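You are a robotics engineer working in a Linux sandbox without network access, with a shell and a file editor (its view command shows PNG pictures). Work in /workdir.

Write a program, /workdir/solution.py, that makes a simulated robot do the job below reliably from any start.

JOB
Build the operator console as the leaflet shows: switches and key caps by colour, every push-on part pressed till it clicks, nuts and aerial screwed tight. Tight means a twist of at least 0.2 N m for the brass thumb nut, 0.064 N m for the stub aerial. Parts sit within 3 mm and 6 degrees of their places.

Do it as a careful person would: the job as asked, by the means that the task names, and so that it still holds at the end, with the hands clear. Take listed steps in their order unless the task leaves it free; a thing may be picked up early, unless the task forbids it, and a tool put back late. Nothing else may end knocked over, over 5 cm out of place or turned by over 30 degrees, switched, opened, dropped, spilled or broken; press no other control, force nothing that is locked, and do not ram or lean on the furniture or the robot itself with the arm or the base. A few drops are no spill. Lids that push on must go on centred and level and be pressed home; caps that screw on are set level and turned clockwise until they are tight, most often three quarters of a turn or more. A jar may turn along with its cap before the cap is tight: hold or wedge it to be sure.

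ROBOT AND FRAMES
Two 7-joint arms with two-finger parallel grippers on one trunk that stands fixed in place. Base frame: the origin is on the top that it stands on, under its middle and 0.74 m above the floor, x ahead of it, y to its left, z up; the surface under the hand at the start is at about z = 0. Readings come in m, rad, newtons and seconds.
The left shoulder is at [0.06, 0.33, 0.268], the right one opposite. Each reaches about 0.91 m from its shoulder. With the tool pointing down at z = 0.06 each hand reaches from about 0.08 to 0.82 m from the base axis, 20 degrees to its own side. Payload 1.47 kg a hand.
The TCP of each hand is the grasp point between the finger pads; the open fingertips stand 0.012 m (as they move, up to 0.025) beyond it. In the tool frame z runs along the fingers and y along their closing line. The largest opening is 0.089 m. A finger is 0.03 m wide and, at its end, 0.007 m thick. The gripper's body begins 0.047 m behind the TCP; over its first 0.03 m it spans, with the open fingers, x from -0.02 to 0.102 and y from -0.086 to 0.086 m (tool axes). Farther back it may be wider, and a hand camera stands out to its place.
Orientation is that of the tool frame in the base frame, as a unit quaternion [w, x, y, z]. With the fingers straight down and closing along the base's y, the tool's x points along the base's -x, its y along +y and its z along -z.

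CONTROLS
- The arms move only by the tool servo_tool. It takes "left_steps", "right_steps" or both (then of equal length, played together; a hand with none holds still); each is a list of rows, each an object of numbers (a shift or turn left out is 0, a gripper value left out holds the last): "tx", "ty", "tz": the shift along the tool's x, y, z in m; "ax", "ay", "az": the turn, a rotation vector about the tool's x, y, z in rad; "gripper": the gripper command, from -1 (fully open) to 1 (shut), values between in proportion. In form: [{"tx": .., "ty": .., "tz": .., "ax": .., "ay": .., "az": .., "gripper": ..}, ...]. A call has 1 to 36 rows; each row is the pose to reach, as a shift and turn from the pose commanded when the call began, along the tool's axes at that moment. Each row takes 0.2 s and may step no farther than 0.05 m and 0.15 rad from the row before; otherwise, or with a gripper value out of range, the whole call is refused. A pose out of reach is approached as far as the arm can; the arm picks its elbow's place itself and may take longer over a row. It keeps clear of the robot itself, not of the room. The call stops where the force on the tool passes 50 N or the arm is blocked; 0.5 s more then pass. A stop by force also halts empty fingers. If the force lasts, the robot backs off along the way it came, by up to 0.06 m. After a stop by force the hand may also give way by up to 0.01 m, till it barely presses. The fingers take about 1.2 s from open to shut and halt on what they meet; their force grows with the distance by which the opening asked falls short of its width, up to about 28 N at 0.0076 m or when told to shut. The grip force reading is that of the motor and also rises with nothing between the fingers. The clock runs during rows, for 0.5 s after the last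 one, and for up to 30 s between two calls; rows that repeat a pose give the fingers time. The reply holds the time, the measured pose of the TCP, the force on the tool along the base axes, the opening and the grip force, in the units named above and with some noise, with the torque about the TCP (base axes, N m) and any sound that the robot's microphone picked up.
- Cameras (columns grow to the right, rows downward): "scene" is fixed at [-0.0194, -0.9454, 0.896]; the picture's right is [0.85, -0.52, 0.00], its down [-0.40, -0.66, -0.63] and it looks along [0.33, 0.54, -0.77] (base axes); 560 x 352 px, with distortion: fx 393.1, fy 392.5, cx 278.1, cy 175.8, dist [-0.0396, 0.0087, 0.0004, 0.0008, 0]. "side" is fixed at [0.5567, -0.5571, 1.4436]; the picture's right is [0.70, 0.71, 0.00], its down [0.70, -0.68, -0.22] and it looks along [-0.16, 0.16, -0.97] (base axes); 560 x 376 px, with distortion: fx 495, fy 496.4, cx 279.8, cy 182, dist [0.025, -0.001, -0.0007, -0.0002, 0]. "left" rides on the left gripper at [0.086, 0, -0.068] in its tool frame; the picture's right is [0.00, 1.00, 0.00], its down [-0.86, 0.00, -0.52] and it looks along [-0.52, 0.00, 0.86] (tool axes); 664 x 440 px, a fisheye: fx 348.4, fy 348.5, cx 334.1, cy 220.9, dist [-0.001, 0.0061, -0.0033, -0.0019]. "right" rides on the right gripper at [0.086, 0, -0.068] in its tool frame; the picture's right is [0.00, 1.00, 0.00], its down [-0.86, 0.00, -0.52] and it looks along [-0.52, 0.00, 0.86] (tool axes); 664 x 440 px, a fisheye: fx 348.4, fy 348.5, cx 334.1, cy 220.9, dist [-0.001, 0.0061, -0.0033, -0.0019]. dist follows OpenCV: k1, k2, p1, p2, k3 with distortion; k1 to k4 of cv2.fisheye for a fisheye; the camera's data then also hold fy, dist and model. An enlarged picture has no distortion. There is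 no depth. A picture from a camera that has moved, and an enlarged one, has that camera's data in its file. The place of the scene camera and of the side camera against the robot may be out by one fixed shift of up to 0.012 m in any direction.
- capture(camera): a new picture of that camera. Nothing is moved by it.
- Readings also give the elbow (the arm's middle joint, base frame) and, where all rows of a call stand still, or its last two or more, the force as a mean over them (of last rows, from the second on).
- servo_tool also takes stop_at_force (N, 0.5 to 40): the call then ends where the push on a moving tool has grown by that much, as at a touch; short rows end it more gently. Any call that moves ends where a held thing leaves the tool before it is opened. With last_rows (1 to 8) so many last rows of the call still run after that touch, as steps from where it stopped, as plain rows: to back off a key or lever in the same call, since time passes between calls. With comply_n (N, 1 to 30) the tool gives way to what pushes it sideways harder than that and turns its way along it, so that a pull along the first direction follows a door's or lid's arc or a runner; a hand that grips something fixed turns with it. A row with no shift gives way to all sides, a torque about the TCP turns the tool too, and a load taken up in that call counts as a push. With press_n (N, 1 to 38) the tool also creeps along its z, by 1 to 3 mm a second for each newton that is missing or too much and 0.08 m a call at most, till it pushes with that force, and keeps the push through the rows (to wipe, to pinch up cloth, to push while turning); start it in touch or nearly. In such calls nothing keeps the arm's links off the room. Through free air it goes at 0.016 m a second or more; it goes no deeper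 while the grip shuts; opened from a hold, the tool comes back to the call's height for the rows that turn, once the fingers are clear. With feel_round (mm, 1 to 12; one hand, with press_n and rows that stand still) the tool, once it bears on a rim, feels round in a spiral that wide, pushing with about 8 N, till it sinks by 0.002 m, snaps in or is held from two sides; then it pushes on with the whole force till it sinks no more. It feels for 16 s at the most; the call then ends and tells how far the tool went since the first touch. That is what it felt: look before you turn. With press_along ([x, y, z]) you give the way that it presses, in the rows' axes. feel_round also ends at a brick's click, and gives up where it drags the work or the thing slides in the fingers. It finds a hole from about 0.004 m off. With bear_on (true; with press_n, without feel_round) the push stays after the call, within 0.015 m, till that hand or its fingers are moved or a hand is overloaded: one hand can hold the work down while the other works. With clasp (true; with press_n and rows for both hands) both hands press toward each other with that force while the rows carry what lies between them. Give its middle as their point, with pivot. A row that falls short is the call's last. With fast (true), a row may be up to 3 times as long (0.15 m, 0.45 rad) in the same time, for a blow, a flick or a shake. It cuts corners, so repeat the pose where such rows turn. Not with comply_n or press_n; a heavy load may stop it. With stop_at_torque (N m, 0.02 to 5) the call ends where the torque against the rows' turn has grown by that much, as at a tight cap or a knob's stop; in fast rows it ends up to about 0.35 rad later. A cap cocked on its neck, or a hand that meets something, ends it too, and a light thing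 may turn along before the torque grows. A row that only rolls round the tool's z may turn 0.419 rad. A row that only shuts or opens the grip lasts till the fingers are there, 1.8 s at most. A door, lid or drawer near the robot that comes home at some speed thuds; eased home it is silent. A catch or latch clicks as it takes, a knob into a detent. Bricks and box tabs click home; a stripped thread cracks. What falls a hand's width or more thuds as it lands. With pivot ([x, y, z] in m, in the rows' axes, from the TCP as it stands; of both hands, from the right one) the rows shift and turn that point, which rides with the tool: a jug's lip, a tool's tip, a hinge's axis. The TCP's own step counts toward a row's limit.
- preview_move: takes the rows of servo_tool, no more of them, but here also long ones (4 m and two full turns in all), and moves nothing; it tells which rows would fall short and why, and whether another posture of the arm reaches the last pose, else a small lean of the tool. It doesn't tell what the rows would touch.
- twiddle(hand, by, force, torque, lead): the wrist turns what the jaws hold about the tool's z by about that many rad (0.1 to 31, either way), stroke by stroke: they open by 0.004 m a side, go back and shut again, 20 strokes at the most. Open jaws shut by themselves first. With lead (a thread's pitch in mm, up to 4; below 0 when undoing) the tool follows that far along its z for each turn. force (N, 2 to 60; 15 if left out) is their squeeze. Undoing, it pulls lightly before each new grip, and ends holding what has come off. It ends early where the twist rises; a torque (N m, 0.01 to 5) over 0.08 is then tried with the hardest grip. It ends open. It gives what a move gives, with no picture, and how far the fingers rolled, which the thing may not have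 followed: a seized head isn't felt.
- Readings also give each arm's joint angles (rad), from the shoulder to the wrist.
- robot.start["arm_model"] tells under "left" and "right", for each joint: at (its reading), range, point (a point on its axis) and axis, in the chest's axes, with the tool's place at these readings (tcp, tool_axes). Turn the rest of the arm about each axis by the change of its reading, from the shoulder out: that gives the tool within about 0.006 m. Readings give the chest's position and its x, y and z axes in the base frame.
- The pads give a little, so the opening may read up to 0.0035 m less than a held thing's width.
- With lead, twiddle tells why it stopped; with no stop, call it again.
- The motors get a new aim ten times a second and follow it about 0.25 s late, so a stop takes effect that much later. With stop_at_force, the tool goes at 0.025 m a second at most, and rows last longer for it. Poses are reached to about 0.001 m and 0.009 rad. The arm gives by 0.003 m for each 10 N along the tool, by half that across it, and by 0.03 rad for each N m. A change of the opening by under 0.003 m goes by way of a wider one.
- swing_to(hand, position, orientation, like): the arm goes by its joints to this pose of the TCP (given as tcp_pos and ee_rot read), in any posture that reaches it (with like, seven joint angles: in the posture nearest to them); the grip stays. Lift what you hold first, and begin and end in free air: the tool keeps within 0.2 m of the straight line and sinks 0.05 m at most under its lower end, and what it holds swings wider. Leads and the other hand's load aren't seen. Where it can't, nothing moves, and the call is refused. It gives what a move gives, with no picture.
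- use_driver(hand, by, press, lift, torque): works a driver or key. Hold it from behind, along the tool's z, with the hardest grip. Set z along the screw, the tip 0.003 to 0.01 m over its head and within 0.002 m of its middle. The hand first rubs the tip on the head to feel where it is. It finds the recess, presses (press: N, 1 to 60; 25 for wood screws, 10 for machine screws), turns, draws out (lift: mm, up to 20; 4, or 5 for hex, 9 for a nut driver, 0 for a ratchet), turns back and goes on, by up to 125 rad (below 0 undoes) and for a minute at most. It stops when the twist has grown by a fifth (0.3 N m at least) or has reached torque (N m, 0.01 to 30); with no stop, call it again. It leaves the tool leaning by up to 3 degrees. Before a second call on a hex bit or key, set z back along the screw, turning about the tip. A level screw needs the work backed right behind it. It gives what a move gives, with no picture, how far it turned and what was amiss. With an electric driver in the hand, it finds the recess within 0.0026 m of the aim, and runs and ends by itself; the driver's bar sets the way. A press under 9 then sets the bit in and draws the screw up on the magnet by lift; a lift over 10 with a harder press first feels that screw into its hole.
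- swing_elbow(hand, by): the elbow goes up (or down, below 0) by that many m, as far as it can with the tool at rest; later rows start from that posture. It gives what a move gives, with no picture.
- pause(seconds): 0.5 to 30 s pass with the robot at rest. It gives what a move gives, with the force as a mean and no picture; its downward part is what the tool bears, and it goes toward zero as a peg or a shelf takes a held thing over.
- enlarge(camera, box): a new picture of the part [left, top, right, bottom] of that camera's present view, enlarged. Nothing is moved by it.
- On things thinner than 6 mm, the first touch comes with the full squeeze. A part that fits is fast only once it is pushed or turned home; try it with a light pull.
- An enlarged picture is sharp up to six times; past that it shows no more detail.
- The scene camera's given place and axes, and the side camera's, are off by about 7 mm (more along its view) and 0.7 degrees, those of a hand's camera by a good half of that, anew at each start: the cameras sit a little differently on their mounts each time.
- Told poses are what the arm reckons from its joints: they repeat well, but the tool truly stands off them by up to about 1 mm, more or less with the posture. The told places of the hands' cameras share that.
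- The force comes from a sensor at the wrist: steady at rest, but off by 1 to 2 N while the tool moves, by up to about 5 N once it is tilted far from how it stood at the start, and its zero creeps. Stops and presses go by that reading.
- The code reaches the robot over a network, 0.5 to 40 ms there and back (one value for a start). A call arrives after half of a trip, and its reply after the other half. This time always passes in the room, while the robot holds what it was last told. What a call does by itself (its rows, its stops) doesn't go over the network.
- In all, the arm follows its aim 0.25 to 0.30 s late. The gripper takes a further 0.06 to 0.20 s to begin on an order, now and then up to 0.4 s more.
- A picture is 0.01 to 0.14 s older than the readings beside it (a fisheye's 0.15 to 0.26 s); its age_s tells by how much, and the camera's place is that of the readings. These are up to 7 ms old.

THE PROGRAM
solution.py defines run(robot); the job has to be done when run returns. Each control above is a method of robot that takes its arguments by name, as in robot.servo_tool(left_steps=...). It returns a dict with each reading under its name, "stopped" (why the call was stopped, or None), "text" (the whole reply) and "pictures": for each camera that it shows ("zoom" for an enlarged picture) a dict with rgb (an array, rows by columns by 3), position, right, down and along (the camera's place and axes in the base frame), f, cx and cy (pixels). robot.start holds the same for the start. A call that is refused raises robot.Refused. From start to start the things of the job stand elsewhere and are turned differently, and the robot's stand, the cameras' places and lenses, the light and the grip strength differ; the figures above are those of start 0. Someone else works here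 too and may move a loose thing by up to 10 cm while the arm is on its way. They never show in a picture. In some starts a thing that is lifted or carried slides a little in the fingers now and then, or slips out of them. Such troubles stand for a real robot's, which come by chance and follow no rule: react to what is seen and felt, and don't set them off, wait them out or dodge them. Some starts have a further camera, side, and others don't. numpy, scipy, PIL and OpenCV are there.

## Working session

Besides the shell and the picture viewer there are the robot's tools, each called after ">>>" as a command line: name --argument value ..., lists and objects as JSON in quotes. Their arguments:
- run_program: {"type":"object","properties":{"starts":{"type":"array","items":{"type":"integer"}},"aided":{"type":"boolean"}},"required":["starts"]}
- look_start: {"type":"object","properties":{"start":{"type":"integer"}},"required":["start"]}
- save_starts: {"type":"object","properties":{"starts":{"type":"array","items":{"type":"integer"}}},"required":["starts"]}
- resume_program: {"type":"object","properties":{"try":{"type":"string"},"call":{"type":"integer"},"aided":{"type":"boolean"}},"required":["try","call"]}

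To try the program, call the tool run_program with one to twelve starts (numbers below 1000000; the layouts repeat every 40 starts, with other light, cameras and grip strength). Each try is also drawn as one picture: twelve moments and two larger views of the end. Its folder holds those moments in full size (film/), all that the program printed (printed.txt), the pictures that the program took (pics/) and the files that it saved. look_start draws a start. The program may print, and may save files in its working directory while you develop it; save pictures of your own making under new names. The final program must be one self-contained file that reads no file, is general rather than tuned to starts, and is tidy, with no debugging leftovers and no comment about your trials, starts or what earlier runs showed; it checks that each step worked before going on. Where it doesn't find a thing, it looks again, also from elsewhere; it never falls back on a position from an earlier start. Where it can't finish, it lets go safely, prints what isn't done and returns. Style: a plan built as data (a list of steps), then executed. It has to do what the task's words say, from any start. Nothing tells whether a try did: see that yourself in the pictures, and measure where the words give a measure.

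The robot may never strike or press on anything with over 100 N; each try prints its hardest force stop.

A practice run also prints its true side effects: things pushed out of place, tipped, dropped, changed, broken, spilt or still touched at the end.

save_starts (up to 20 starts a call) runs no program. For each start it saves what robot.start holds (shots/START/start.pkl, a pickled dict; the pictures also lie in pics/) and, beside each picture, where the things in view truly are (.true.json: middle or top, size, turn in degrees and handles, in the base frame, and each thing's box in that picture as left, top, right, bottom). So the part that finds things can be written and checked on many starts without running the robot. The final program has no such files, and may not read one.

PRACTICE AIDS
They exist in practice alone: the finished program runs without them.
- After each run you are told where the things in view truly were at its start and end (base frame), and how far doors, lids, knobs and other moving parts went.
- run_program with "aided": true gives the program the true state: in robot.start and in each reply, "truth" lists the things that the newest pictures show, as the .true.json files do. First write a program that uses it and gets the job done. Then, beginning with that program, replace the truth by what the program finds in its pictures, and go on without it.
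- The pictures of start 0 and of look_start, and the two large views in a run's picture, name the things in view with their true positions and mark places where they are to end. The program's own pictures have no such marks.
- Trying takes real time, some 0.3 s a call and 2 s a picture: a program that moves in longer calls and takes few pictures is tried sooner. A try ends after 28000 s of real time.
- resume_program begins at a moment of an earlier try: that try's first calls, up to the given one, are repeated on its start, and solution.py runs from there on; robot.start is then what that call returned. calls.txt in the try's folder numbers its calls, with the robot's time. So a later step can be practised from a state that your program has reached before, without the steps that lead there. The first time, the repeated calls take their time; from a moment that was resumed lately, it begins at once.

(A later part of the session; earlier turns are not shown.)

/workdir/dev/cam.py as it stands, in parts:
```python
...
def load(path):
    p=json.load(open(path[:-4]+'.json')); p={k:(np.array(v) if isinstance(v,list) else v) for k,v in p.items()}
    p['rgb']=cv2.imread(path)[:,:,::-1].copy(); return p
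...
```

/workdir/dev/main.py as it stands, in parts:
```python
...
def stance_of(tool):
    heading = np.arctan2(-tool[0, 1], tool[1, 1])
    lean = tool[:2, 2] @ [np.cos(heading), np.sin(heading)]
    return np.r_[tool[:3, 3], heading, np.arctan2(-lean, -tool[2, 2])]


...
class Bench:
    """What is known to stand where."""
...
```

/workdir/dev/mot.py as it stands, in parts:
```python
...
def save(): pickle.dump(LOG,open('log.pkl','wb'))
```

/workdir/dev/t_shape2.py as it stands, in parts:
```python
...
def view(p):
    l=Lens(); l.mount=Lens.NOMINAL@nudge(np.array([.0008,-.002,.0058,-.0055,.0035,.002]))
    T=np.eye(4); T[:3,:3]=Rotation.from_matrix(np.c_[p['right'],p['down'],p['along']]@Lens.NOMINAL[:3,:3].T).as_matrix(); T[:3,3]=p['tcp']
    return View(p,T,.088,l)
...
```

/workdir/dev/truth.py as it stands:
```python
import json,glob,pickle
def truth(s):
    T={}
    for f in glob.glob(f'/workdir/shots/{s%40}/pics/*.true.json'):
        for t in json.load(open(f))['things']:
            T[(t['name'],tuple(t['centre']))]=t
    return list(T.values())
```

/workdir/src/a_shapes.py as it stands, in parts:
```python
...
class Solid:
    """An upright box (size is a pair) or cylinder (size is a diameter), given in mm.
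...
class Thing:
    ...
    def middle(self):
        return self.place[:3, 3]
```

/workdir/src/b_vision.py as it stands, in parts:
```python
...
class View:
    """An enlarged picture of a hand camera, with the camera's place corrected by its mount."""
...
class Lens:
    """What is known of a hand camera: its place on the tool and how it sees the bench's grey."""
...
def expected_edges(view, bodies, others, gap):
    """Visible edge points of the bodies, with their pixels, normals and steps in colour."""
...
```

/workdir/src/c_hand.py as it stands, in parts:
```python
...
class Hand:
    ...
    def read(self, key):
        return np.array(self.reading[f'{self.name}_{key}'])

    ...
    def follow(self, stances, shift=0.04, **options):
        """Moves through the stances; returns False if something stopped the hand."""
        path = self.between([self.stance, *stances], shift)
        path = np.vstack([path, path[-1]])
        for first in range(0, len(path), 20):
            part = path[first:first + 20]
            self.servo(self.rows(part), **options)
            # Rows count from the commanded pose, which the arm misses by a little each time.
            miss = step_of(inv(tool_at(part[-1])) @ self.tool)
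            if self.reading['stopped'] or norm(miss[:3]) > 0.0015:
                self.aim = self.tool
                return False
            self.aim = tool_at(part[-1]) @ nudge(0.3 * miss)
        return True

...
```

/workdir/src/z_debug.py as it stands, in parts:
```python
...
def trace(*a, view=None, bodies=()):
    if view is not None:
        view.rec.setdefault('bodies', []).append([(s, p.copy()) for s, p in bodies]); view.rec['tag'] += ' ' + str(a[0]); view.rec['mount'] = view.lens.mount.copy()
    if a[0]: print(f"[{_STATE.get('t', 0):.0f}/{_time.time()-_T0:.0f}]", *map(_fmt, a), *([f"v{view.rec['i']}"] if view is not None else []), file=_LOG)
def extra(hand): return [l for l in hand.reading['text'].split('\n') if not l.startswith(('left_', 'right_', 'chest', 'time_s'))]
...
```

```bash
cd /workdir; cat src/b_vision.py; cat src/d_bench.py
```

```text
# ------------------------------------------------------------------------------ vision

# How far the pose of a thing that stands on the bench may be off: x, y, z and three turns.
ON_BENCH = [0.01, 0.01, 1e-5, 1e-5, 1e-5, 0.15]


def fingertip_reach(opening):
    """How far the fingertips stand beyond the TCP; the fingers swing on 55 mm links."""
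    return np.sqrt(0.055 ** 2 - ((opening - 0.018) / 2) ** 2) - 0.030


def finger_solids(opening):
    tip, half = fingertip_reach(opening) / MM, opening / MM / 2
    return [Solid('black', (tip - back, tip - front), (31, thick), (0, side * (half + thick / 2)))
            for side in (1, -1) for front, back, thick in ((0, 16, 7.5), (16, 45, 16))]


class View:
    """An enlarged picture of a hand camera, with the camera's place corrected by its mount."""

    def __init__(self, picture, tool, opening, lens):
        self.image = cv2.GaussianBlur(picture['rgb'].astype(np.float32), (0, 0), 0.8)
        self.focal, self.centre = picture['f'], np.array([picture['cx'], picture['cy']])
        self.lens, self.tool = lens, tool
        self.fingers = finger_solids(opening), tool

    @property
    def camera(self):
        return self.tool @ self.lens.mount

    @property
    def eye(self):
        return self.camera[:3, 3]

    def pixels(self, points):
        local = apply(inv(self.camera), points)
        return local[..., :2] / np.maximum(local[..., 2:], 1e-3) * self.focal + self.centre

    def rays(self, pixels):
        return np.c_[(pixels - self.centre) / self.focal, np.ones(len(pixels))] @ self.camera[:3, :3].T

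    def colours(self, pixels):
        pixels = pixels.astype(np.float32)
        return cv2.remap(self.image, pixels[..., 0], pixels[..., 1], cv2.INTER_LINEAR,
                         borderMode=cv2.BORDER_REPLICATE) / self.lens.grey

    def frames(self, pixels, border=5):
        return ((pixels > border) & (pixels < np.array(self.image.shape[1::-1]) - border)).all(1)

    def sees(self, points, screens=(), border=5):
        """Which of the points lie in the picture, hidden by neither fingers nor screens."""
        inside = self.frames(self.pixels(points), border)
        inside[inside] = cast([self.fingers, *screens], self.eye, points[inside] - self.eye)[0] > 1
        return inside


class Lens:
    """What is known of a hand camera: its place on the tool and how it sees the bench's grey."""
    TILT = np.radians(31.15)
    NOMINAL = np.array([[0, -np.cos(TILT), -np.sin(TILT), 0.0866], [1, 0, 0, 0],
                        [0, -np.sin(TILT), np.cos(TILT), -0.0684], [0, 0, 0, 1]])

    def __init__(self):
        self.mount = self.NOMINAL
        self.grey = np.full(3, 100.0)


def features(colours):
    """Lightness and two hue channels; a change of light mostly just shifts the first."""
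    red, green, blue = np.moveaxis(np.asarray(colours), -1, 0)
    total = red + green + blue + 0.4
    return np.stack([np.log(total), 3 * (red - green) / total, 3 * (green - blue) / total],
                    -1).astype(np.float32)


def grid(middle, half, pitch, height=0.0):
    """A level square of points about a middle."""
    offsets = np.arange(-round(half / pitch), round(half / pitch) + 1) * pitch
    x, y = np.meshgrid(middle[0] + offsets, middle[1] + offsets, indexing='ij')
    return np.stack([x, y, 0 * x + height], -1)


def render(thing, eye, points, rim):
    """The features that a thing shows on a grid of points, and a mask that ends a rim past it."""
    rays, pitch = points.reshape(-1, 3) - eye, norm(points[0, 1] - points[0, 0])
    depth, colours = cast([thing.body], eye, rays)
    heights = np.maximum(eye[2] + rays[:, 2] * depth, 0).reshape(points.shape[:2])
    sunk = np.maximum(cv2.GaussianBlur(heights, (0, 0), 0.005 / pitch) - heights, 0)
    shadow = 1 - 0.45 * np.tanh(sunk / 0.004)
    picture = cv2.GaussianBlur(colours.reshape(points.shape) * shadow[..., None], (0, 0), 0.7)
    away = cv2.distanceTransform((heights == 0).astype(np.uint8), cv2.DIST_L2, 3) * pitch
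    return features(picture), (away <= rim).astype(np.float32)


def likeness(seen, pattern, mask):
    """How well the pattern agrees with what is seen, for each shift: 1 is perfect."""
    def gather(image, kernel):
        return cv2.matchTemplate(image, kernel, cv2.TM_CCORR)

    count, weight = mask.sum(), mask[..., None]
    pattern = (pattern - (pattern * weight).sum((0, 1)) / count) * weight
    spread = gather((seen ** 2).sum(-1), mask)
    spread -= sum(gather(channel, mask) ** 2 for channel in cv2.split(seen)) / count
    return 2 * gather(seen, pattern) / (spread + (pattern ** 2).sum())


def resemblance(view, spot, name):
    """The pose near a spot in which a small part best explains the picture."""
    kind, pitch, height = KINDS[name], 0.00125, 0.015
    slack = round(kind.width / 2 / pitch) + 4
    points = grid(spot, kind.width / 2 + 0.02, pitch, height)
    wider = grid(spot, (len(points) // 2 + slack) * pitch, pitch, height)
    seen, best = features(view.colours(view.pixels(wider))), Thing(name, pose(*spot[:2]), 0)
    for yaw in np.arange(0, 2 * np.pi / kind.turns - 0.01, np.pi / 10) if kind.turns else [0]:
        scores = likeness(seen, *render(Thing(name, pose(*spot[:2], 0, yaw)), view.eye, points, 0.007))
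        if scores.max() > best.score:
            shift = (np.array(np.unravel_index(scores.argmax(), scores.shape)) - slack) * pitch
            best = Thing(name, pose(*(spot[:2] + shift), 0, yaw), float(scores.max()))
        if scores.max() < 0.25:
            break
    return best


def recognise(view, spot, screens):
    """The small part whose colours and edges agree best with the picture near a spot."""
    found = sorted((resemblance(view, spot, name) for name in SMALL_PARTS), key=lambda t: -t.score)
    for rank, thing in enumerate(found):
        agreed = 0
        if rank < 3 and thing.score > max(0.4, found[0].score - 0.2):
            thing.place, agreed = align([view], [thing.body], ON_BENCH, 0.003, 0.0015, screens)
        thing.score *= agreed
    return max(found, key=lambda thing: thing.score)


def striking_spots(view, middle, half):
    """Places just over the bench that are more coloured, lighter or far darker than their surroundings."""
    points = grid(middle, half, 0.002, 0.015)
    colours = view.colours(view.pixels(points))
    around = cv2.medianBlur(np.clip(colours * 100, 0, 255).astype(np.uint8), 45) / 100
    change = features(colours) - features(around)
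    vivid = norm(change[..., 1:], axis=-1) + 1.5 * np.maximum(change[..., 0], 0)
    dark = 2 * np.maximum(-change[..., 0] - 0.55, 0)
    contrast = cv2.GaussianBlur(np.minimum(vivid + dark, 1), (0, 0), 3)
    return points[(contrast > 0.12) & (contrast == cv2.dilate(contrast, np.ones((13, 13))))]


def mosaic(views, middle, half, pitch):
    """The bench from straight above, each place taken from the view that was nearest over it."""
    points = grid(middle, half, pitch, 0.005)
    colours, nearest = np.ones(points.shape, np.float32), np.full(points.shape[:2], np.inf)
    for view in views:
        away = norm(points - view.eye, axis=-1)
        use = view.sees(points.reshape(-1, 3)).reshape(away.shape) & (away < nearest)
        colours[use], nearest[use] = view.colours(view.pixels(points))[use], away[use]
    return points, cv2.GaussianBlur(features(colours), (0, 0), 1.0)


def guesses(name, points, seen, yaws, allowed, stress):
    """The likeliest distinct poses of a large thing in a mosaic, with the channels stressed."""
    pitch = norm(points[0, 1] - points[0, 0])
    half = norm(KINDS[name].solids[0].walls[0][0]) + 0.025
    cells = grid((0, 0), half, pitch / 2)
    pattern, mask = render(Thing(name, np.eye(4)), np.array([0, 0, 9.0]), cells, 0.02)
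    if name == 'leaflet':
        # Only its foot lies on the bench; the rest is torn apart in a mosaic.
        mask *= cells[..., 1] < -0.085
    radius, found = len(mask) // 4, []
    pattern = cv2.GaussianBlur(pattern, (0, 0), 2.5) * np.float32(stress)
    seen = np.pad(seen, [(radius, radius)] * 2 + [(0, 0)], mode='edge') * np.float32(stress)
    for yaw in yaws:
        turn = cv2.getRotationMatrix2D((len(mask) // 2,) * 2, np.degrees(yaw), 0.5)
        turn[:, 2] += radius - len(mask) // 2
        turned = (cv2.warpAffine(image, turn, (2 * radius + 1,) * 2) for image in (pattern, mask))
        scores = likeness(seen, *turned) * allowed
        spot = points.reshape(-1, 3)[scores.argmax()]
        found.append(Thing(name, pose(*spot[:2], 0, yaw), float(scores.max())))
    distinct = []
    for thing in sorted(found, key=lambda thing: -thing.score):
        steps = [step_of(inv(other.place) @ thing.place) for other in distinct]
        if all(norm(step[:2]) > 0.04 or abs(step[5]) > 0.4 for step in steps):
            distinct.append(thing)
    return distinct[:4]


def expected_edges(view, bodies, others, gap):
    """Visible edge points of the bodies, with their pixels, normals and steps in colour."""
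    points, directions = [], []
    for solids, place in bodies:
        for solid in solids:
            local, ways = solid.outline(apply(inv(place), view.eye), gap)
            points.append(apply(place, local))
            directions.append(ways @ place[:3, :3].T)
    points, directions = np.vstack(points), np.vstack(directions)
    pixels, depth = view.pixels(points), apply(inv(view.camera), points)[:, 2]
    along = (view.pixels(points + 1e-4 * directions) - pixels) * (depth / view.focal / 1e-4)[:, None]
    keep = view.frames(pixels) & (norm(along, axis=1) > 0.25)
    points, pixels, depth, along = points[keep], pixels[keep], depth[keep], along[keep]
    normals = along[:, ::-1] * [-1, 1] / norm(along, axis=1)[:, None]
    aside = normals * (0.00025 * view.focal / depth)[:, None]
    sides = np.vstack([pixels - aside, pixels + aside])
    met, colours = cast([*bodies, *others, view.fingers], view.eye, view.rays(sides))
    colours[np.isinf(met)] = 0.75
    steps = np.subtract(*np.split(stress_hue(colours), 2)[::-1])
    keep = (np.abs(np.minimum(*np.split(met, 2)) - depth) < 0.0015) & (norm(steps, axis=1) > 0.17)
    return points[keep], pixels[keep], normals[keep], steps[keep]


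def stress_hue(colours):
    return colours - 0.6 * colours.mean(-1, keepdims=True)


def find_edges(view, pixels, normals, steps, reach):
    """How far along its normal each edge truly lies (in pixels), and whether it was seen."""
    offsets = np.arange(-np.ceil(reach) - 2, np.ceil(reach) + 3)
    lines = pixels[:, None] + offsets[:, None] * normals[:, None]
    along = normals[:, None, ::-1] * [1.5, -1.5]
    profile = stress_hue(sum(view.colours(lines + side * along) for side in (-1, 0, 1)) / 3)
    slope = np.einsum('nkc,nc->nk', profile[:, 2:] - profile[:, :-2], steps)
    slope /= 2 * (steps ** 2).sum(1)[:, None]
    before, middle, after = slope[:, :-2], slope[:, 1:-1], slope[:, 2:]
    peaks = middle * (middle >= before) * (middle > after) * (middle > 0.04)
    best = (peaks * np.exp(-0.5 * (offsets[2:-2] / reach) ** 2)).argmax(1)
    at = np.arange(len(best)), best
    between = (before - after)[at] / np.minimum(2 * (before + after - 2 * middle)[at], -1e-9)
    return offsets[2:-2][best] + np.clip(between, -0.5, 0.5), peaks[at] > 0


def align(views, bodies, spread, reach, gap, others=(), mount_spread=None):
    """Fits the bodies, as one rigid whole, to the edges in the views.

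    The spreads tell how far the first body's pose (and the camera's mount, which is then
    corrected too) may be off. Returns its pose and the share of edges that agree.
    """
    anchor, agreed = bodies[0][1], 0.0
    bodies = [(solids, inv(anchor) @ place) for solids, place in bodies]
    prior = np.r_[spread, np.full(6, 1e-7) if mount_spread is None else mount_spread] ** -2.0
    total = np.zeros(12)
    for span in np.geomspace(reach, 0.0004, 5):
        placed, rows = [(solids, anchor @ place) for solids, place in bodies], []
        for view in views:
            points, pixels, normals, steps = expected_edges(view, placed, others, gap)
            if len(points) == 0:
                continue
            seen = apply(inv(view.camera), points)
            scale = view.focal / seen[:, 2]
            window = max(1.5, span * np.median(scale))
            offsets, found = find_edges(view, pixels, normals, steps, window)
            pull = np.c_[normals, -(normals * seen[:, :2]).sum(1) / seen[:, 2]] * scale[:, None]
            drag = pull @ view.camera[:3, :3].T @ anchor[:3, :3]
            rows.append(np.c_[drag, np.cross(apply(inv(anchor), points), drag), -pull,
                              -np.cross(seen, pull), offsets, found, 0 * offsets + window])
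        if not rows:
            return anchor, 0.0
        rates, (offsets, found, window) = np.vstack(rows)[:, :12], np.vstack(rows)[:, 12:].T
        change = np.zeros(12)
        for narrowing in np.arange(1.5, 6):
            error = (offsets - rates @ change) / np.maximum(0.6, window / narrowing)
            weights = found / (1 + error ** 2) ** 2 / np.maximum(1, window / 4) ** 2
            change = np.linalg.solve(rates.T @ (rates * weights[:, None]) + np.diag(prior),
                                     rates.T @ (weights * offsets) - prior * total)
        total += change
        anchor = anchor @ nudge(change[:6])
        if mount_spread is not None:
            views[0].lens.mount = views[0].lens.mount @ nudge(change[6:])
        agreed = np.mean(found * (np.abs(offsets - rates @ change) < np.maximum(1.5, 0.8 * window)))
    return anchor, agreed


# ------------------------------------------------------------------------------ the bench

ROBOT_FEET = [Solid('white', (0, 330), 112, (60, y)) for y in (-330, 330)] + [
    Solid('white', (0, 20), 132, (60, y)) for y in (-330, 330)] + [Solid('black', (0, 600), 110)]
WALL = [Solid('white', (0, 900), (3000, 200), (0, 555))]       # in the shell's frame
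SURE_ENOUGH = 0.3       # the least score with which a sighting counts as a part


class Bench:
    """What is known to stand where."""

    def __init__(self):
        self.shell = None
        self.fitted = []        # parts of the console, with poses in the shell's frame
        self.things = []        # loose parts, and whatever else must not be touched
        self.clues = []         # places near which something went missing

    def named(self, name):
        return sorted((thing for thing in self.things if thing.name == name), key=lambda t: -t.score)

    def console(self):
        return [self.shell.body] + [(part.kind.solids, self.shell.place @ part.place)
                                    for part in self.fitted]

    def screens(self):
        """The large things, which can hide small ones."""
        scene = [(ROBOT_FEET, np.eye(4))] + [thing.body for thing in self.things if thing.kind.large]
        return scene + ([self.shell.body] if self.shell else [])

    def scene(self, without=None):
        scene = [(ROBOT_FEET, np.eye(4))] + [thing.body for thing in self.things if thing is not without]
        return scene + ([(WALL, self.shell.place), *self.console()] if self.shell else [])

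    def clearances(self, stances, spheres, without=None):
        """For each stance, the least gap between the spheres and everything on the bench."""
        tools = tools_at(stances)
        centres = np.einsum('sij,kj->ski', tools[:, :3, :3], spheres[:, :3]) + tools[:, None, :3, 3]
        centres, radii = centres.reshape(-1, 3), np.tile(spheres[:, 3], len(tools))
        gaps = np.full(len(radii), 0.03)
        for solids, place in self.scene(without):
            local = apply(inv(place), centres)
            for solid in solids:
                near = np.nonzero(local[:, 2] - radii < solid.high[2] + 0.03)[0]
                if len(near):
                    gaps[near] = np.minimum(gaps[near], solid.distance(local[near]) - radii[near])
        return gaps.reshape(len(tools), -1).min(1)

    def find_large(self, name, views):
        """Searches a mosaic of the views for a large thing; None if it is not there."""
        points, seen = mosaic(views, (0.38, -0.17), 0.8, 0.004)
        points, seen = points[100:-100], seen[100:-100]
        yaws, allowed = np.arange(0, 2 * np.pi, 0.1) if KINDS[name].turns else [0], 1
        if name == 'leaflet':
            yaws = yaw_of(self.shell.place) + np.arange(-0.3, 0.3, 0.02)
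            allowed = norm(points - apply(self.shell.place, [0, 0.31, 0]), axis=-1) < 0.16
        elif self.shell:
            allowed = norm(points - self.shell.middle, axis=-1) < 0.72
        # Glare can make the board lighter than the bench, so it is sought by its hue.
        found = guesses(name, points, seen, yaws, allowed, (name != 'board', 1, 1))
        for thing in found:
            nearest = sorted(views, key=lambda view: norm(view.eye - thing.middle))
            thing.place, agreed = align(nearest[:3 if name == 'leaflet' else 1], [thing.body],
                                        ON_BENCH, 0.012, 0.005)
            thing.score *= {'ball': 0.4, 'leaflet': 0.3 + agreed}.get(name, agreed)
        best = max(found, key=lambda thing: thing.score)
        return best if best.score > 0.2 else None

    def note_large(self, views, names=('leaflet', 'ball', 'board', 'plate')):
        for name in names:
            if thing := self.find_large(name, views):
                self.things = [other for other in self.things if other.name != name] + [thing]

    def scan(self, view, middle, half):
        """Notes the small things that the view shows on the bench; returns those sightings."""
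        spots = striking_spots(view, middle, half)
        spots = spots[view.sees(spots, self.screens(), 15)]
        for solids, place in self.screens():
            spots = spots[self.apart(solids, place, spots)]
        sightings = []
        for spot in spots[norm(spots - self.shell.middle, axis=1) < 0.72]:
            thing = recognise(view, spot, self.screens())
            if thing.score < SURE_ENOUGH:
                colour = view.colours(view.pixels(spot[None, None]))[0, 0]
                if norm(features(colour)[1:]) < 0.45 and colour.mean() < 1.45:
                    continue
                thing = Thing('clutter', pose(*spot[:2]), 0)
            sightings.append(thing)
        for thing in sightings:
            rivals = [other for other in self.things if not other.kind.large
                      and norm(other.middle - thing.middle) < (0.03 if 'clutter' in (thing.name, other.name) else 0.018)]
            if all(other.score < thing.score for other in rivals):
                self.things = [other for other in self.things if other not in rivals] + [thing]
        return sightings

    @staticmethod
    def apart(solids, place, spots):
        """Which of the spots are not over or right beside the solids' footprint."""
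        local = apply(inv(place), spots) * [1, 1, 0]
        return np.all([solid.distance(local + [0, 0, solid.low[2]]) > 0.008 for solid in solids], 0)
```

```bash
cd /workdir; cat src/z_debug.py; cat dev/build.sh; cat dev/load.py; ls runs/013_start0 runs/013_start0/*/ | head -60
```

```text
# ---- debug
import pickle, time as _time, traceback as _tb, os as _os
_LOG = open('log.txt', 'w', buffering=1); _T0 = _time.time(); _STATE = {}; _VIEWS = []
_os.makedirs('v', exist_ok=True)
def _fmt(a):
    if isinstance(a, np.ndarray) and a.shape == (6,): return f'{(a[:3]*1000).round(1).tolist()}mm {(a[3:]*1000).round().astype(int).tolist()}mrad'
    if isinstance(a, np.ndarray): return str(a.round(3).tolist())
    if isinstance(a, float): return f'{a:.4g}' if abs(a) < .1 else f'{a:.2f}'
    return str(a)
def trace(*a, view=None, bodies=()):
    if view is not None:
        view.rec.setdefault('bodies', []).append([(s, p.copy()) for s, p in bodies]); view.rec['tag'] += ' ' + str(a[0]); view.rec['mount'] = view.lens.mount.copy()
    if a[0]: print(f"[{_STATE.get('t', 0):.0f}/{_time.time()-_T0:.0f}]", *map(_fmt, a), *([f"v{view.rec['i']}"] if view is not None else []), file=_LOG)
def extra(hand): return [l for l in hand.reading['text'].split('\n') if not l.startswith(('left_', 'right_', 'chest', 'time_s'))]
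_look = Hand.look
def _look2(self, point, radius):
    v = _look(self, point, radius); p = _STATE['zoom']; i = len(_VIEWS); cv2.imwrite(f'v/{i}.png', p['rgb'][:, :, ::-1])
    v.rec = dict(i=i, f=p['f'], cx=p['cx'], cy=p['cy'], tool=v.tool, w=self.opening, hand=self.name, mount=self.lens.mount.copy(), grey=self.lens.grey, tag='', t=_STATE.get('t'), point=np.array(point), load=self.load and (self.load.name, self.load.place.copy()), q=self.read('joint angles'))
    _VIEWS.append(v.rec); return v
Hand.look = _look2
def _wrap(cls, name, after):
    f = getattr(cls, name)
    def g(self, *a, **k):
        try: r = f(self, *a, **k)
        except Mishap as e: trace(name, 'MISHAP', e); raise
        after(self, r, *a, **k); return r
    setattr(cls, name, g)
_d = lambda t: f'{t.name}({t.middle[0]:.3f},{t.middle[1]:.3f},{np.degrees(yaw_of(t.place)):.0f};{t.score:.2f})'
_wrap(Builder, 'calibrate', lambda s, r, h, *a: trace('mount', h.name, step_of(inv(Lens.NOMINAL) @ h.lens.mount), _d(s.bench.shell), s.bench.shell.middle))
_wrap(Builder, 'survey', lambda s, r: trace('survey', *map(_d, [t for t in s.bench.things if t.name != 'clutter'])))
_wrap(Builder, 'measure', lambda s, r, h, t: trace('measured', _d(r), 'moved', ((r.middle - t.middle)[:2] * 1000).round(1), f'v{len(_VIEWS)-1}'))
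_wrap(Builder, 'pick', lambda s, r, *a: trace('picked', *((r.name, 'w', r.opening, 'gf', float(r.read('grasp_force')), r.stance.round(2), 'q', r.read('joint angles').round(1).tolist()) if r else ('NONE',))))
_wrap(Builder, 'go', lambda s, r, h, g, **k: r or trace('no way', h.name, g))
_wrap(Builder, 'set_down', lambda s, r, h, *a: trace('set down', _d(s.bench.things[-1])))
_wrap(Builder, 'observe', lambda s, r, p, *a, **k: s.bench.shell and trace('observe', np.array(p[:2]), r and f"v{r.rec['i']}"))
class _Spy:
    def __init__(s, r): s._r = r; s.start = r.start; s.Refused = r.Refused
    def __getattr__(s, n):
        def f(**k):
            r = getattr(s._r, n)(**k); _STATE['t'] = r.get('time_s', _STATE.get('t', 0)); _STATE['n'] = _STATE.get('n', 0) + 1
            if n == 'enlarge': _STATE['zoom'] = r['pictures']['zoom']
            if n == 'preview_move' and 'short' in r['text']: trace('preview', r['text'][:200])
            odd = [l for l in r['text'].split('\n') if l.startswith('heard') and 'snap' not in l]
            if odd or (r['stopped'] and 'stop_at_force' not in k and n != 'twiddle'): trace('!!', n, r['stopped'], odd)
            return r
        return f
_init = Builder.__init__
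def _init2(self, robot): _STATE['b'] = self; _init(self, robot)
Builder.__init__ = _init2
_co = Builder.carry_out
def _co2(self, step):
    _STATE.setdefault('snaps', []).append(pickle.dumps(dict(call=_STATE['n'], step=next(i for i, s in enumerate(PLAN) if s is step), shell=self.bench.shell.place, things=[(t.name, t.place, t.score) for t in self.bench.things], fitted=[(t.name, t.place) for t in self.bench.fitted], lens=[(h.lens.mount, h.lens.grey) for h in self.hands])))
    trace('call', _STATE['n']); return _co(self, step)
Builder.carry_out = _co2
_run = run
def run(robot):
    try: _run(_Spy(robot))
    except Exception: print(_tb.format_exc()[-900:]); trace(_tb.format_exc())
    finally:
        for r in _VIEWS: r['bodies'] = [[([s.__dict__ for s in so], p) for so, p in b] for b in r.get('bodies', [])]
        pickle.dump(dict(views=_VIEWS, snaps=_STATE.get('snaps'), grey={h.name: h.lens.grey for h in _STATE['b'].hands}), open('log.pkl', 'wb')); trace('end')
#!/bin/bash
cd /workdir; cat src/[a-z]_*.py > solution.py; python3 -m py_compile solution.py && echo built $(wc -l < solution.py)
import sys,pickle,glob,types,os
sys.path.insert(0,'/workdir/dev')
import numpy as np, faulthandler; faulthandler.enable()
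np.set_printoptions(precision=4,suppress=True,linewidth=160)
src=''.join(open(f).read() for f in sorted(glob.glob('/workdir/src/[a-y]_*.py')))
open('/workdir/dev/main.py','w').write(src)
from main import *
import main
from truth import truth
def oldviews(run):
    L=pickle.load(open(f'/workdir/runs/{run}/log.pkl','rb')); lens={'left':Lens(),'right':Lens()}; V=[]
    for p in L:
        T=np.eye(4); T[:3,:3]=Rotation.from_matrix(np.c_[p['right'],p['down'],p['along']]@Lens.NOMINAL[:3,:3].T).as_matrix(); T[:3,3]=p['tcp']
        v=View(p,T,p['w'],lens[p['hand']]); v.rgb=p['rgb']; v.tag=p['tag']; V.append(v)
    for l in lens.values():
        vs=[v for v in V if v.lens is l][:2]
        if vs: l.grey=np.percentile(np.vstack([v.image[:500:4,::4].reshape(-1,3) for v in vs]),45,0)
    return V
TN={'battery pack':'battery','circuit board':'board','face plate':'plate','rumble motor':'motor','brass thumb nut':'nut','joystick module':'joystick','joystick grip':'grip','encoder module':'encoder','speed knob':'knob'}
def tr(s): return [(TN.get(t['name'],t['name'].replace(' key','')),np.array(t['centre']),np.radians(t['yaw'])) for t in truth(s)]
RUNS=[os.path.basename(r) for r in sorted(glob.glob('/workdir/runs/01[01]_start*'))]
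runs/013_start0:
calls.txt
film
film.png
log.pkl
log.txt
pics
printed.txt
solution.py
v

runs/013_start0/film/:
00_0s.png
01_0s.png
02_6s.png
03_6s.png
04_6s.png
05_6s.png
06_14s.png
07_14s.png
08_14s.png
09_14s.png
10_14s.png
11_14s.png

runs/013_start0/pics/:
000_left.json
000_left.png
000_right.json
000_right.png
000_scene.json
000_scene.png
000_side.json
000_side.png
001_right.json
001_right.png
002_left.json
002_left.png

runs/013_start0/v/:
```

```bash
cd /workdir; python3 - <<'E'
import re
p='src/c_hand.py'; s=open(p).read()
s=s.replace("""            if self.reading['stopped'] or norm(miss[:3]) > 0.0015:
                self.aim = self.tool
""","""            if norm(miss[:3]) > 0.001 and not self.reading['stopped']: trace('missed', miss, len(part), extra(self))
            if self.reading['stopped'] or norm(miss[:3]) > 0.004:
                self.aim = self.tool
""")
open(p,'w').write(s)
E
dev/build.sh
```

```text
built 1313
```

>>> run_program --starts '[0]'

```text
start 0: the program ran to its end; ended at 189 s after 134 calls; force stops 0; side effects: none; picture: runs/014_start0/film.png
truly, at the start (base frame, m): battery pack middle [0.507, -0.023, 0.01], turned -110.0 degrees; circuit board middle [0.275, -0.595, 0.009], turned -92.0 degrees; face plate middle [0.212, -0.014, 0.009], turned -23.0 degrees; rumble motor middle [0.421, -0.129, 0.011], turned -118.0 degrees; brass thumb nut middle [0.526, 0.077, 0.008], turned -148.0 degrees; rumble motor middle [0.487, -0.37, 0.011], turned 29.0 degrees; brass thumb nut middle [0.486, -0.212, 0.008], turned -102.0 degrees; joystick module middle [0.487, -0.096, 0.018], turned -63.0 degrees; joystick grip middle [0.15, -0.621, 0.019], turned 28.0 degrees; encoder module middle [0.351,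 -0.779, 0.017], turned -2.0 degrees; speed knob middle [0.382, -0.717, 0.008], turned 0.0 degrees; green key switch middle [0.349, -0.598, 0.016], turned -99.0 degrees; green key cap middle [0.376, -0.48, 0.007], turned -55.0 degrees; yellow key switch middle [0.415, -0.505, 0.016], turned -87.0 degrees; yellow key cap middle [0.523, -0.603, 0.007], turned -67.0 degrees; blue key switch middle [0.446, -0.604, 0.016], turned -102.0 degrees
truly, at the end (base frame, m): battery pack middle [0.507, -0.023, 0.01], turned -110.0 degrees; circuit board middle [0.275, -0.595, 0.009], turned -92.0 degrees; face plate middle [0.212, -0.014, 0.009], turned -23.0 degrees; rumble motor middle [0.381, -0.245, 0.019], turned -178.0 degrees; brass thumb nut middle [0.526, 0.077, 0.008], turned -148.0 degrees; rumble motor middle [0.381, -0.381, 0.019], turned 74.0 degrees; brass thumb nut middle [0.486, -0.212, 0.008], turned -102.0 degrees; joystick module middle [0.487, -0.096, 0.018], turned -63.0 degrees; joystick grip middle [0.15, -0.621, 0.019], turned 28.0 degrees; encoder module middle [0.351, -0.779, 0.017], turned -2.0 degrees; speed knob middle [0.382, -0.717, 0.008], turned 0.0 degrees; green key switch middle [0.349, -0.598, 0.016], turned -99.0 degrees; green key cap middle [0.376, -0.48, 0.007], turned -55.0 degrees; yellow key switch middle [0.415, -0.505, 0.016], turned -87.0 degrees; yellow key cap middle [0.523, -0.603, 0.007], turned -67.0 degrees; blue key switch middle [0.446, -0.604, 0.016], turned -102.0 degrees
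battery: the battery cannot be reached
battery: the battery cannot be reached
battery: the battery cannot be reached
battery: the battery cannot be reached
```

```bash
cd /workdir; cut -c1-330 runs/014_start0/log.txt
```

```text
[14/17] missed [-1.2, -1.0, 0.1]mm [3, -6, -3]mrad 17 ["right joints allow a turn about the tool's z of: [1.745, -4.712]"]
[23/32] missed [-1.0, -0.1, 0.2]mm [-5, -3, 2]mrad 8 ["right joints allow a turn about the tool's z of: [4.014, -3.84]"]
[31/46] missed [-0.5, 0.1, 1.0]mm [-5, -6, 2]mrad 17 ["left joints allow a turn about the tool's z of: [4.712, -1.745]"]
[33/49] missed [-0.3, -0.3, 1.9]mm [-1, -6, 1]mrad 8 ["left joints allow a turn about the tool's z of: [2.793, -3.84]"]
[36/53] missed [-0.5, -1.0, 0.7]mm [-3, -4, 0]mrad 8 ["left joints allow a turn about the tool's z of: [3.84, -4.014]"]
[38/76] preview left hand would fall short: row 8, 9 (row 8: the arm would meet the robot's body; short by 0.004 m and 0.471 rad; another posture of the arm reaches the last pose)
[38/79] preview left hand would fall short: row 7, 8, 9 (row 7: the arm would meet the robot's body; short by 0.005 m and 0.454 rad; another posture of the arm reaches the last pose)
[38/81] preview left hand would fall short: row 7, 8, 9 (row 7: the arm would meet the robot's body; short by 0.006 m and 0.436 rad; another posture of the arm reaches the last pose)
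[38/81] no way left [0.228, -0.011, 0.119, -0.303, 0.0]
[48/90] missed [-0.4, -0.1, 1.9]mm [2, -5, 1]mrad 20 ["left joints allow a turn about the tool's z of: [2.967, -5.236]"]
[57/111] mount left [-4.9, -2.1, -3.7]mm [-4, 4, -1]mrad shell(0.341,-0.311,-90;0.33) [0.341, -0.311, 0.0]
[61/119] missed [1.0, 0.8, -0.3]mm [1, -2, 5]mrad 18 ["left joints allow a turn about the tool's z of: [4.538, -4.189]"]
[76/157] mount right [0.2, -3.4, 6.6]mm [-7, 5, 5]mrad shell(0.336,-0.315,-91;0.33) [0.336, -0.315, -0.001]
[87/179] missed [0.5, -0.1, -1.0]mm [-1, 0, 2]mrad 4 ["right joints allow a turn about the tool's z of: [3.142, -2.967]"]
[87/181] observe [0.625, -0.649] v18
[90/187] missed [-0.5, -1.1, 0.3]mm [0, -1, -2]mrad 15 ["right joints allow a turn about the tool's z of: [2.967, -3.142]"]
[90/189] observe [0.637, -0.049] v19
[90/207] survey leaflet(0.631,-0.349,-91;0.92) ball(0.624,0.134,0;0.32) board(0.274,-0.593,-92;0.73) plate(0.214,-0.011,-23;0.79) motor(0.422,-0.128,0;0.90) nut(0.488,-0.211,0;0.84) joystick(0.489,-0.095,26;0.72) battery(0.510,-0.022,160;0.88) blue switch(0.445,-0.603,75;0.79) motor(0.488,-0.371,0;0.78) red switch(0.385,-0.556,2
[90/207] ===== motor
[90/207] call 75
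[111/237] measured motor(0.422,-0.129,-0;0.41) moved [0.2, -0.9] v20
[120/254] missed [-0.6, -0.8, -0.1]mm [1, 1, 1]mrad 5 ["right joints allow a turn about the tool's z of: [3.665, -3.142]"]
[120/254] picked right w 0.02 gf 27.60 [0.42, -0.13, 0.1, -2.75, 0.25] q [0.0, -0.1, 0.5, 2.7, 0.0, 0.3, 0.1]
[124/265] missed [0.2, 1.2, 1.2]mm [-2, -2, -2]mrad 8 ["right joints allow a turn about the tool's z of: [0.175, -5.236]"]
[132/281] set down motor(0.210,-0.165,157;1.00)
[136/289] measured motor(0.209,-0.163,0;0.32) moved [-0.7, 1.4] v21
[144/304] picked right w 0.0196 gf 27.80 [0.21, -0.16, 0.1, -2.36, -0.0] q [1.6, -1.1, -1.0, 3.0, -0.9, 1.2, 0.7]
[146/312] held 0.76 [3.6, -0.5, -3.0]mm [-1, -14, 0]mrad v22
[146/312] seat 0.61 [0.3, -2.0, 0.0]mm [0, 0, 0]mrad
[147/314] miss [0.4, 0.1, -0.5]mm [3, 1, -2]mrad
[149/317] touch gap 5.20 xy [0.9, 0.2] F [2.3, -1.4, -0.7] T [-0.04, -0.05, 0.01] w 0.0196 ["right joints allow a turn about the tool's z of: [3.142, -3.665]", "stopped in row 5 (right hand): the force on the tool changed by as much as was asked; the commanded pose now lies on the row's line, as far along as the tool got"]
[151/322] press7 gap 0.50 xy [1.2, 0.3] F [-0.1, -3.2, 8.4] T [-0.1, 0.03, 0.01] w 0.0196 ["right joints allow a turn about the tool's z of: [3.142, -3.665]", 'heard: snap']
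[154/328] missed [-1.7, -0.5, 4.6]mm [5, 2, 0]mrad 13 ["right joints allow a turn about the tool's z of: [3.142, -3.665]"]
[154/328] pull gap 7.90 xy [-0.5, -0.1] F [-0.1, -0.1, -6.1] T [0.05, -0.01, -0.03] w 0.0196 ["right joints allow a turn about the tool's z of: [3.142, -3.665]"]
[156/334] back gap 0.40 xy [0.5, 0.5] F [-0.3, -0.1, 0.4] T [-0.02, 0.03, 0.0] w 0.0196 ["right joints allow a turn about the tool's z of: [3.142, -3.665]", "stopped in row 9 (right hand): the force on the tool changed by as much as was asked; the commanded pose now lies on the row's line, as far along as the tool got"]
[158/340] after 0.91 [-0.4, -0.3, -0.7]mm [0, 0, 0]mrad v23
[160/342] ===== motor
[160/342] call 112
[164/351] measured motor(0.487,-0.372,0;0.53) moved [-1.0, -1.1] v24
[172/365] picked right w 0.02 gf 28.00 [0.49, -0.37, 0.1, 2.36, -0.0] q [1.6, -0.7, -1.6, 2.3, -0.9, 1.0, 1.3]
[175/374] held 0.78 [2.3, -0.5, -2.0]mm [0, -23, 0]mrad v25
[175/374] seat 0.71 [-0.8, 0.9, 0.0]mm [0, 0, 7]mrad
[176/376] miss [-0.4, 0.3, 0.3]mm [-2, 3, -1]mrad
[178/378] touch gap 5.20 xy [0.5, -0.5] F [0.1, -0.9, -0.3] T [-0.05, -0.01, -0.01] w 0.02 ["right joints allow a turn about the tool's z of: [2.967, -3.84]", "stopped in row 4 (right hand): the force on the tool changed by as much as was asked; the commanded pose now lies on the row's line, as far along as the tool got"]
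[179/382] press7 gap 0.40 xy [0.1, -0.9] F [-2.9, -4.6, 9.1] T [0.05, 0.1, -0.03] w 0.02 ["right joints allow a turn about the tool's z of: [2.967, -3.84]", 'heard: snap']
[183/389] missed [-0.9, -1.1, 5.3]mm [2, 0, -2]mrad 14 ["right joints allow a turn about the tool's z of: [2.967, -3.84]"]
[183/389] pull gap 7.10 xy [-0.8, 0.2] F [-0.1, -0.1, -7.5] T [-0.11, -0.07, 0.0] w 0.02 ["right joints allow a turn about the tool's z of: [2.967, -3.84]"]
[185/394] back gap 0.40 xy [0.3, 0.2] F [-1.3, -0.2, 0.0] T [0.06, 0.02, 0.0] w 0.02 ["right joints allow a turn about the tool's z of: [2.967, -3.84]", "stopped in row 8 (right hand): the force on the tool changed by as much as was asked; the commanded pose now lies on the row's line, as far along as the tool got"]
[188/400] after 0.95 [-0.7, -0.4, -1.1]mm [0, 0, 0]mrad v26
[189/401] ===== battery
[189/401] call 134
[189/401] picked NONE
[189/401] call 134
[189/401] picked NONE
[189/401] call 134
[189/401] picked NONE
[189/401] call 134
[189/401] picked NONE
[189/401] end
```

```bash
cd /workdir; cat > dev/view.py <<'E'
# usage: view.py run ids...  -> tmp/view.png
from load import *
from PIL import Image, ImageDraw
def rundata(run):
    d=glob.glob(f'/workdir/runs/{run}*')[0] if '_' not in run else f'/workdir/runs/{run}'
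    return d,pickle.load(open(d+'/log.pkl','rb'))
def getview(d,L,i,lens=None):
    r=L['views'][i]; rgb=np.array(Image.open(f'{d}/v/{i}.png').convert('RGB'))
    if lens is None:
        lens=Lens(); lens.mount=r['mount']; lens.grey=L['grey'][r['hand']]
    v=View(dict(rgb=rgb,f=r['f'],cx=r['cx'],cy=r['cy']),r['tool'],r['w'],lens); v.rgb=rgb; v.rec=r; return v
def solids(ds):
    o=[]
    for dd in ds:
        s=Solid.__new__(Solid); s.__dict__.update(dd); o.append(s)
    return o
def draw(v,groups,size=760,gap=0.001):
    im=Image.fromarray(v.rgb); k=size/max(im.size); im=im.resize((int(im.size[0]*k),int(im.size[1]*k)),Image.LANCZOS); dr=ImageDraw.Draw(im)
    for g,c in zip(groups,['magenta','cyan','lime','red']*3):
        try: pts,px,_,_=expected_edges(v,g,[],gap)
        except Exception as e: continue
        for x,y in (px+.5)*k-.5: dr.point([(x,y),(x+1,y)],fill=c)
    dr.text((4,4),f"{v.rec['i']} {v.rec['tag']}",fill='yellow'); return im
def sheet(ims,name='/workdir/tmp/view.png',cols=2):
    cols=min(cols,len(ims)); w=max(i.size[0] for i in ims); h=max(i.size[1] for i in ims)
    S=Image.new('RGB',(w*cols,h*((len(ims)+cols-1)//cols)))
    for k,i in enumerate(ims): S.paste(i,(w*(k%cols),h*(k//cols)))
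    S.save(name)
def snap(L,k):
    s=pickle.loads(L['snaps'][k]); b=Bench(); b.shell=Thing('shell',s['shell']); b.things=[Thing(*t) for t in s['things']]; b.fitted=[Thing(*t) for t in s['fitted']]; return s,b
if __name__=='__main__':
    d,L=rundata(sys.argv[1]); ids=[int(a) for a in sys.argv[2:]]; n=len(ids); cols=1 if n==1 else 2 if n<=4 else 3 if n<=9 else 4; size=[1000,760,520,400][cols-1]
    ims=[]
    for i in ids:
        v=getview(d,L,i); G=[[(solids(so),p) for so,p in b] for b in v.rec['bodies']]
        if os.environ.get('RAW'): G=[]
        ims.append(draw(v,G,size,0.002))
    sheet(ims,cols=cols)
E
cd dev; OMP_NUM_THREADS=1 python3 view.py 014 20 22 23 24 25 26; python3 - <<'E'
from view import *
d,L=rundata('014')
s,b=snap(L,2)
for t in b.things: print(t.name,t.middle.round(3),round(t.score,2))
for r in L['views'][:20]: print(r['i'],r['hand'],stance_of(r['tool']).round(2),r['point'].round(2))
E
```

```text
leaflet [ 0.631 -0.349  0.   ] 0.92
ball [ 0.624  0.134 -0.   ] 0.32
board [ 0.274 -0.593 -0.   ] 0.73
plate [ 0.214 -0.011  0.   ] 0.79
nut [ 0.488 -0.211 -0.   ] 0.84
joystick [ 0.489 -0.095  0.   ] 0.72
battery [ 0.51  -0.022  0.   ] 0.88
blue switch [ 0.445 -0.603 -0.   ] 0.79
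red switch [ 0.385 -0.556 -0.   ] 0.86
knob [ 0.382 -0.716 -0.   ] 0.82
aerial [ 0.558 -0.67  -0.   ] 0.93
clutter [ 0.077 -0.873  0.   ] 0
encoder [ 0.35 -0.78  0.  ] 0.8
green switch [ 0.35  -0.599 -0.   ] 0.9
red cap [ 0.395 -0.628 -0.   ] 0.79
clutter [-0.043 -0.553  0.   ] 0
grip [ 0.149 -0.617 -0.   ] 0.82
green cap [ 0.375 -0.479 -0.   ] 0.68
yellow switch [ 0.414 -0.505 -0.   ] 0.91
blue cap [ 0.484 -0.481 -0.   ] 0.81
clutter [-0.05   0.191  0.   ] 0
clutter [0.264 0.313 0.   ] 0
clutter [0.348 0.229 0.   ] 0
clutter [0.348 0.313 0.   ] 0
clutter [0.436 0.231 0.   ] 0
aerial [0.338 0.37  0.   ] 0.46
clutter [0.421 0.31  0.   ] 0
clutter [0.439 0.372 0.   ] 0
nut [ 0.527  0.076 -0.   ] 0.84
knob [0.256 0.378 0.   ] 0.32
grip [ 0.277  0.243 -0.   ] 0.35
yellow cap [ 0.524 -0.604 -0.   ] 0.76
0 right [ 0.19 -0.19  0.32 -2.32  0.35] [ 0.23 -0.15  0.  ]
1 right [ 0.47 -0.17  0.32 -2.76  0.36] [ 0.52 -0.15  0.  ]
2 right [ 0.46 -0.44  0.33  2.89  0.36] [ 0.52 -0.45  0.  ]
3 right [ 0.46 -0.71  0.32  2.38  0.36] [ 0.5  -0.75  0.  ]
4 right [ 0.21 -0.7   0.32  1.95  0.36] [ 0.23 -0.75  0.  ]
5 right [ 0.2  -0.42  0.33  2.58  0.36] [ 0.25 -0.45  0.  ]
6 left [0.19 0.19 0.32 2.33 0.35] [0.23 0.15 0.  ]
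7 left [0.47 0.17 0.32 2.77 0.35] [0.52 0.15 0.  ]
8 left [ 0.46  0.44  0.32 -2.89  0.36] [0.52 0.45 0.  ]
9 left [ 0.2   0.42  0.32 -2.58  0.36] [0.25 0.45 0.  ]
10 left [0.25 0.04 0.2  0.9  0.4 ] [ 0.21 -0.01  0.  ]
11 left [ 0.22 -0.02  0.21  2.    0.  ] [ 0.21 -0.01  0.  ]
12 left [ 0.22 -0.    0.17 -1.98  0.  ] [ 0.21 -0.01  0.  ]
13 right [ 0.35 -0.3   0.12  0.91 -0.  ] [ 0.34 -0.31  0.  ]
14 right [ 0.31 -0.25  0.2   2.11  0.39] [ 0.34 -0.31  0.  ]
15 right [ 0.36 -0.31  0.21 -3.07  0.  ] [ 0.34 -0.31  0.  ]
16 right [ 0.32 -0.37  0.12 -1.97  0.4 ] [ 0.34 -0.31  0.  ]
17 right [ 0.34 -0.31  0.17 -0.77 -0.  ] [ 0.34 -0.31  0.  ]
18 right [ 0.58 -0.62  0.27  2.63  0.36] [ 0.63 -0.65  0.  ]
19 right [ 0.58 -0.07  0.26 -2.69  0.36] [ 0.64 -0.05  0.  ]
```

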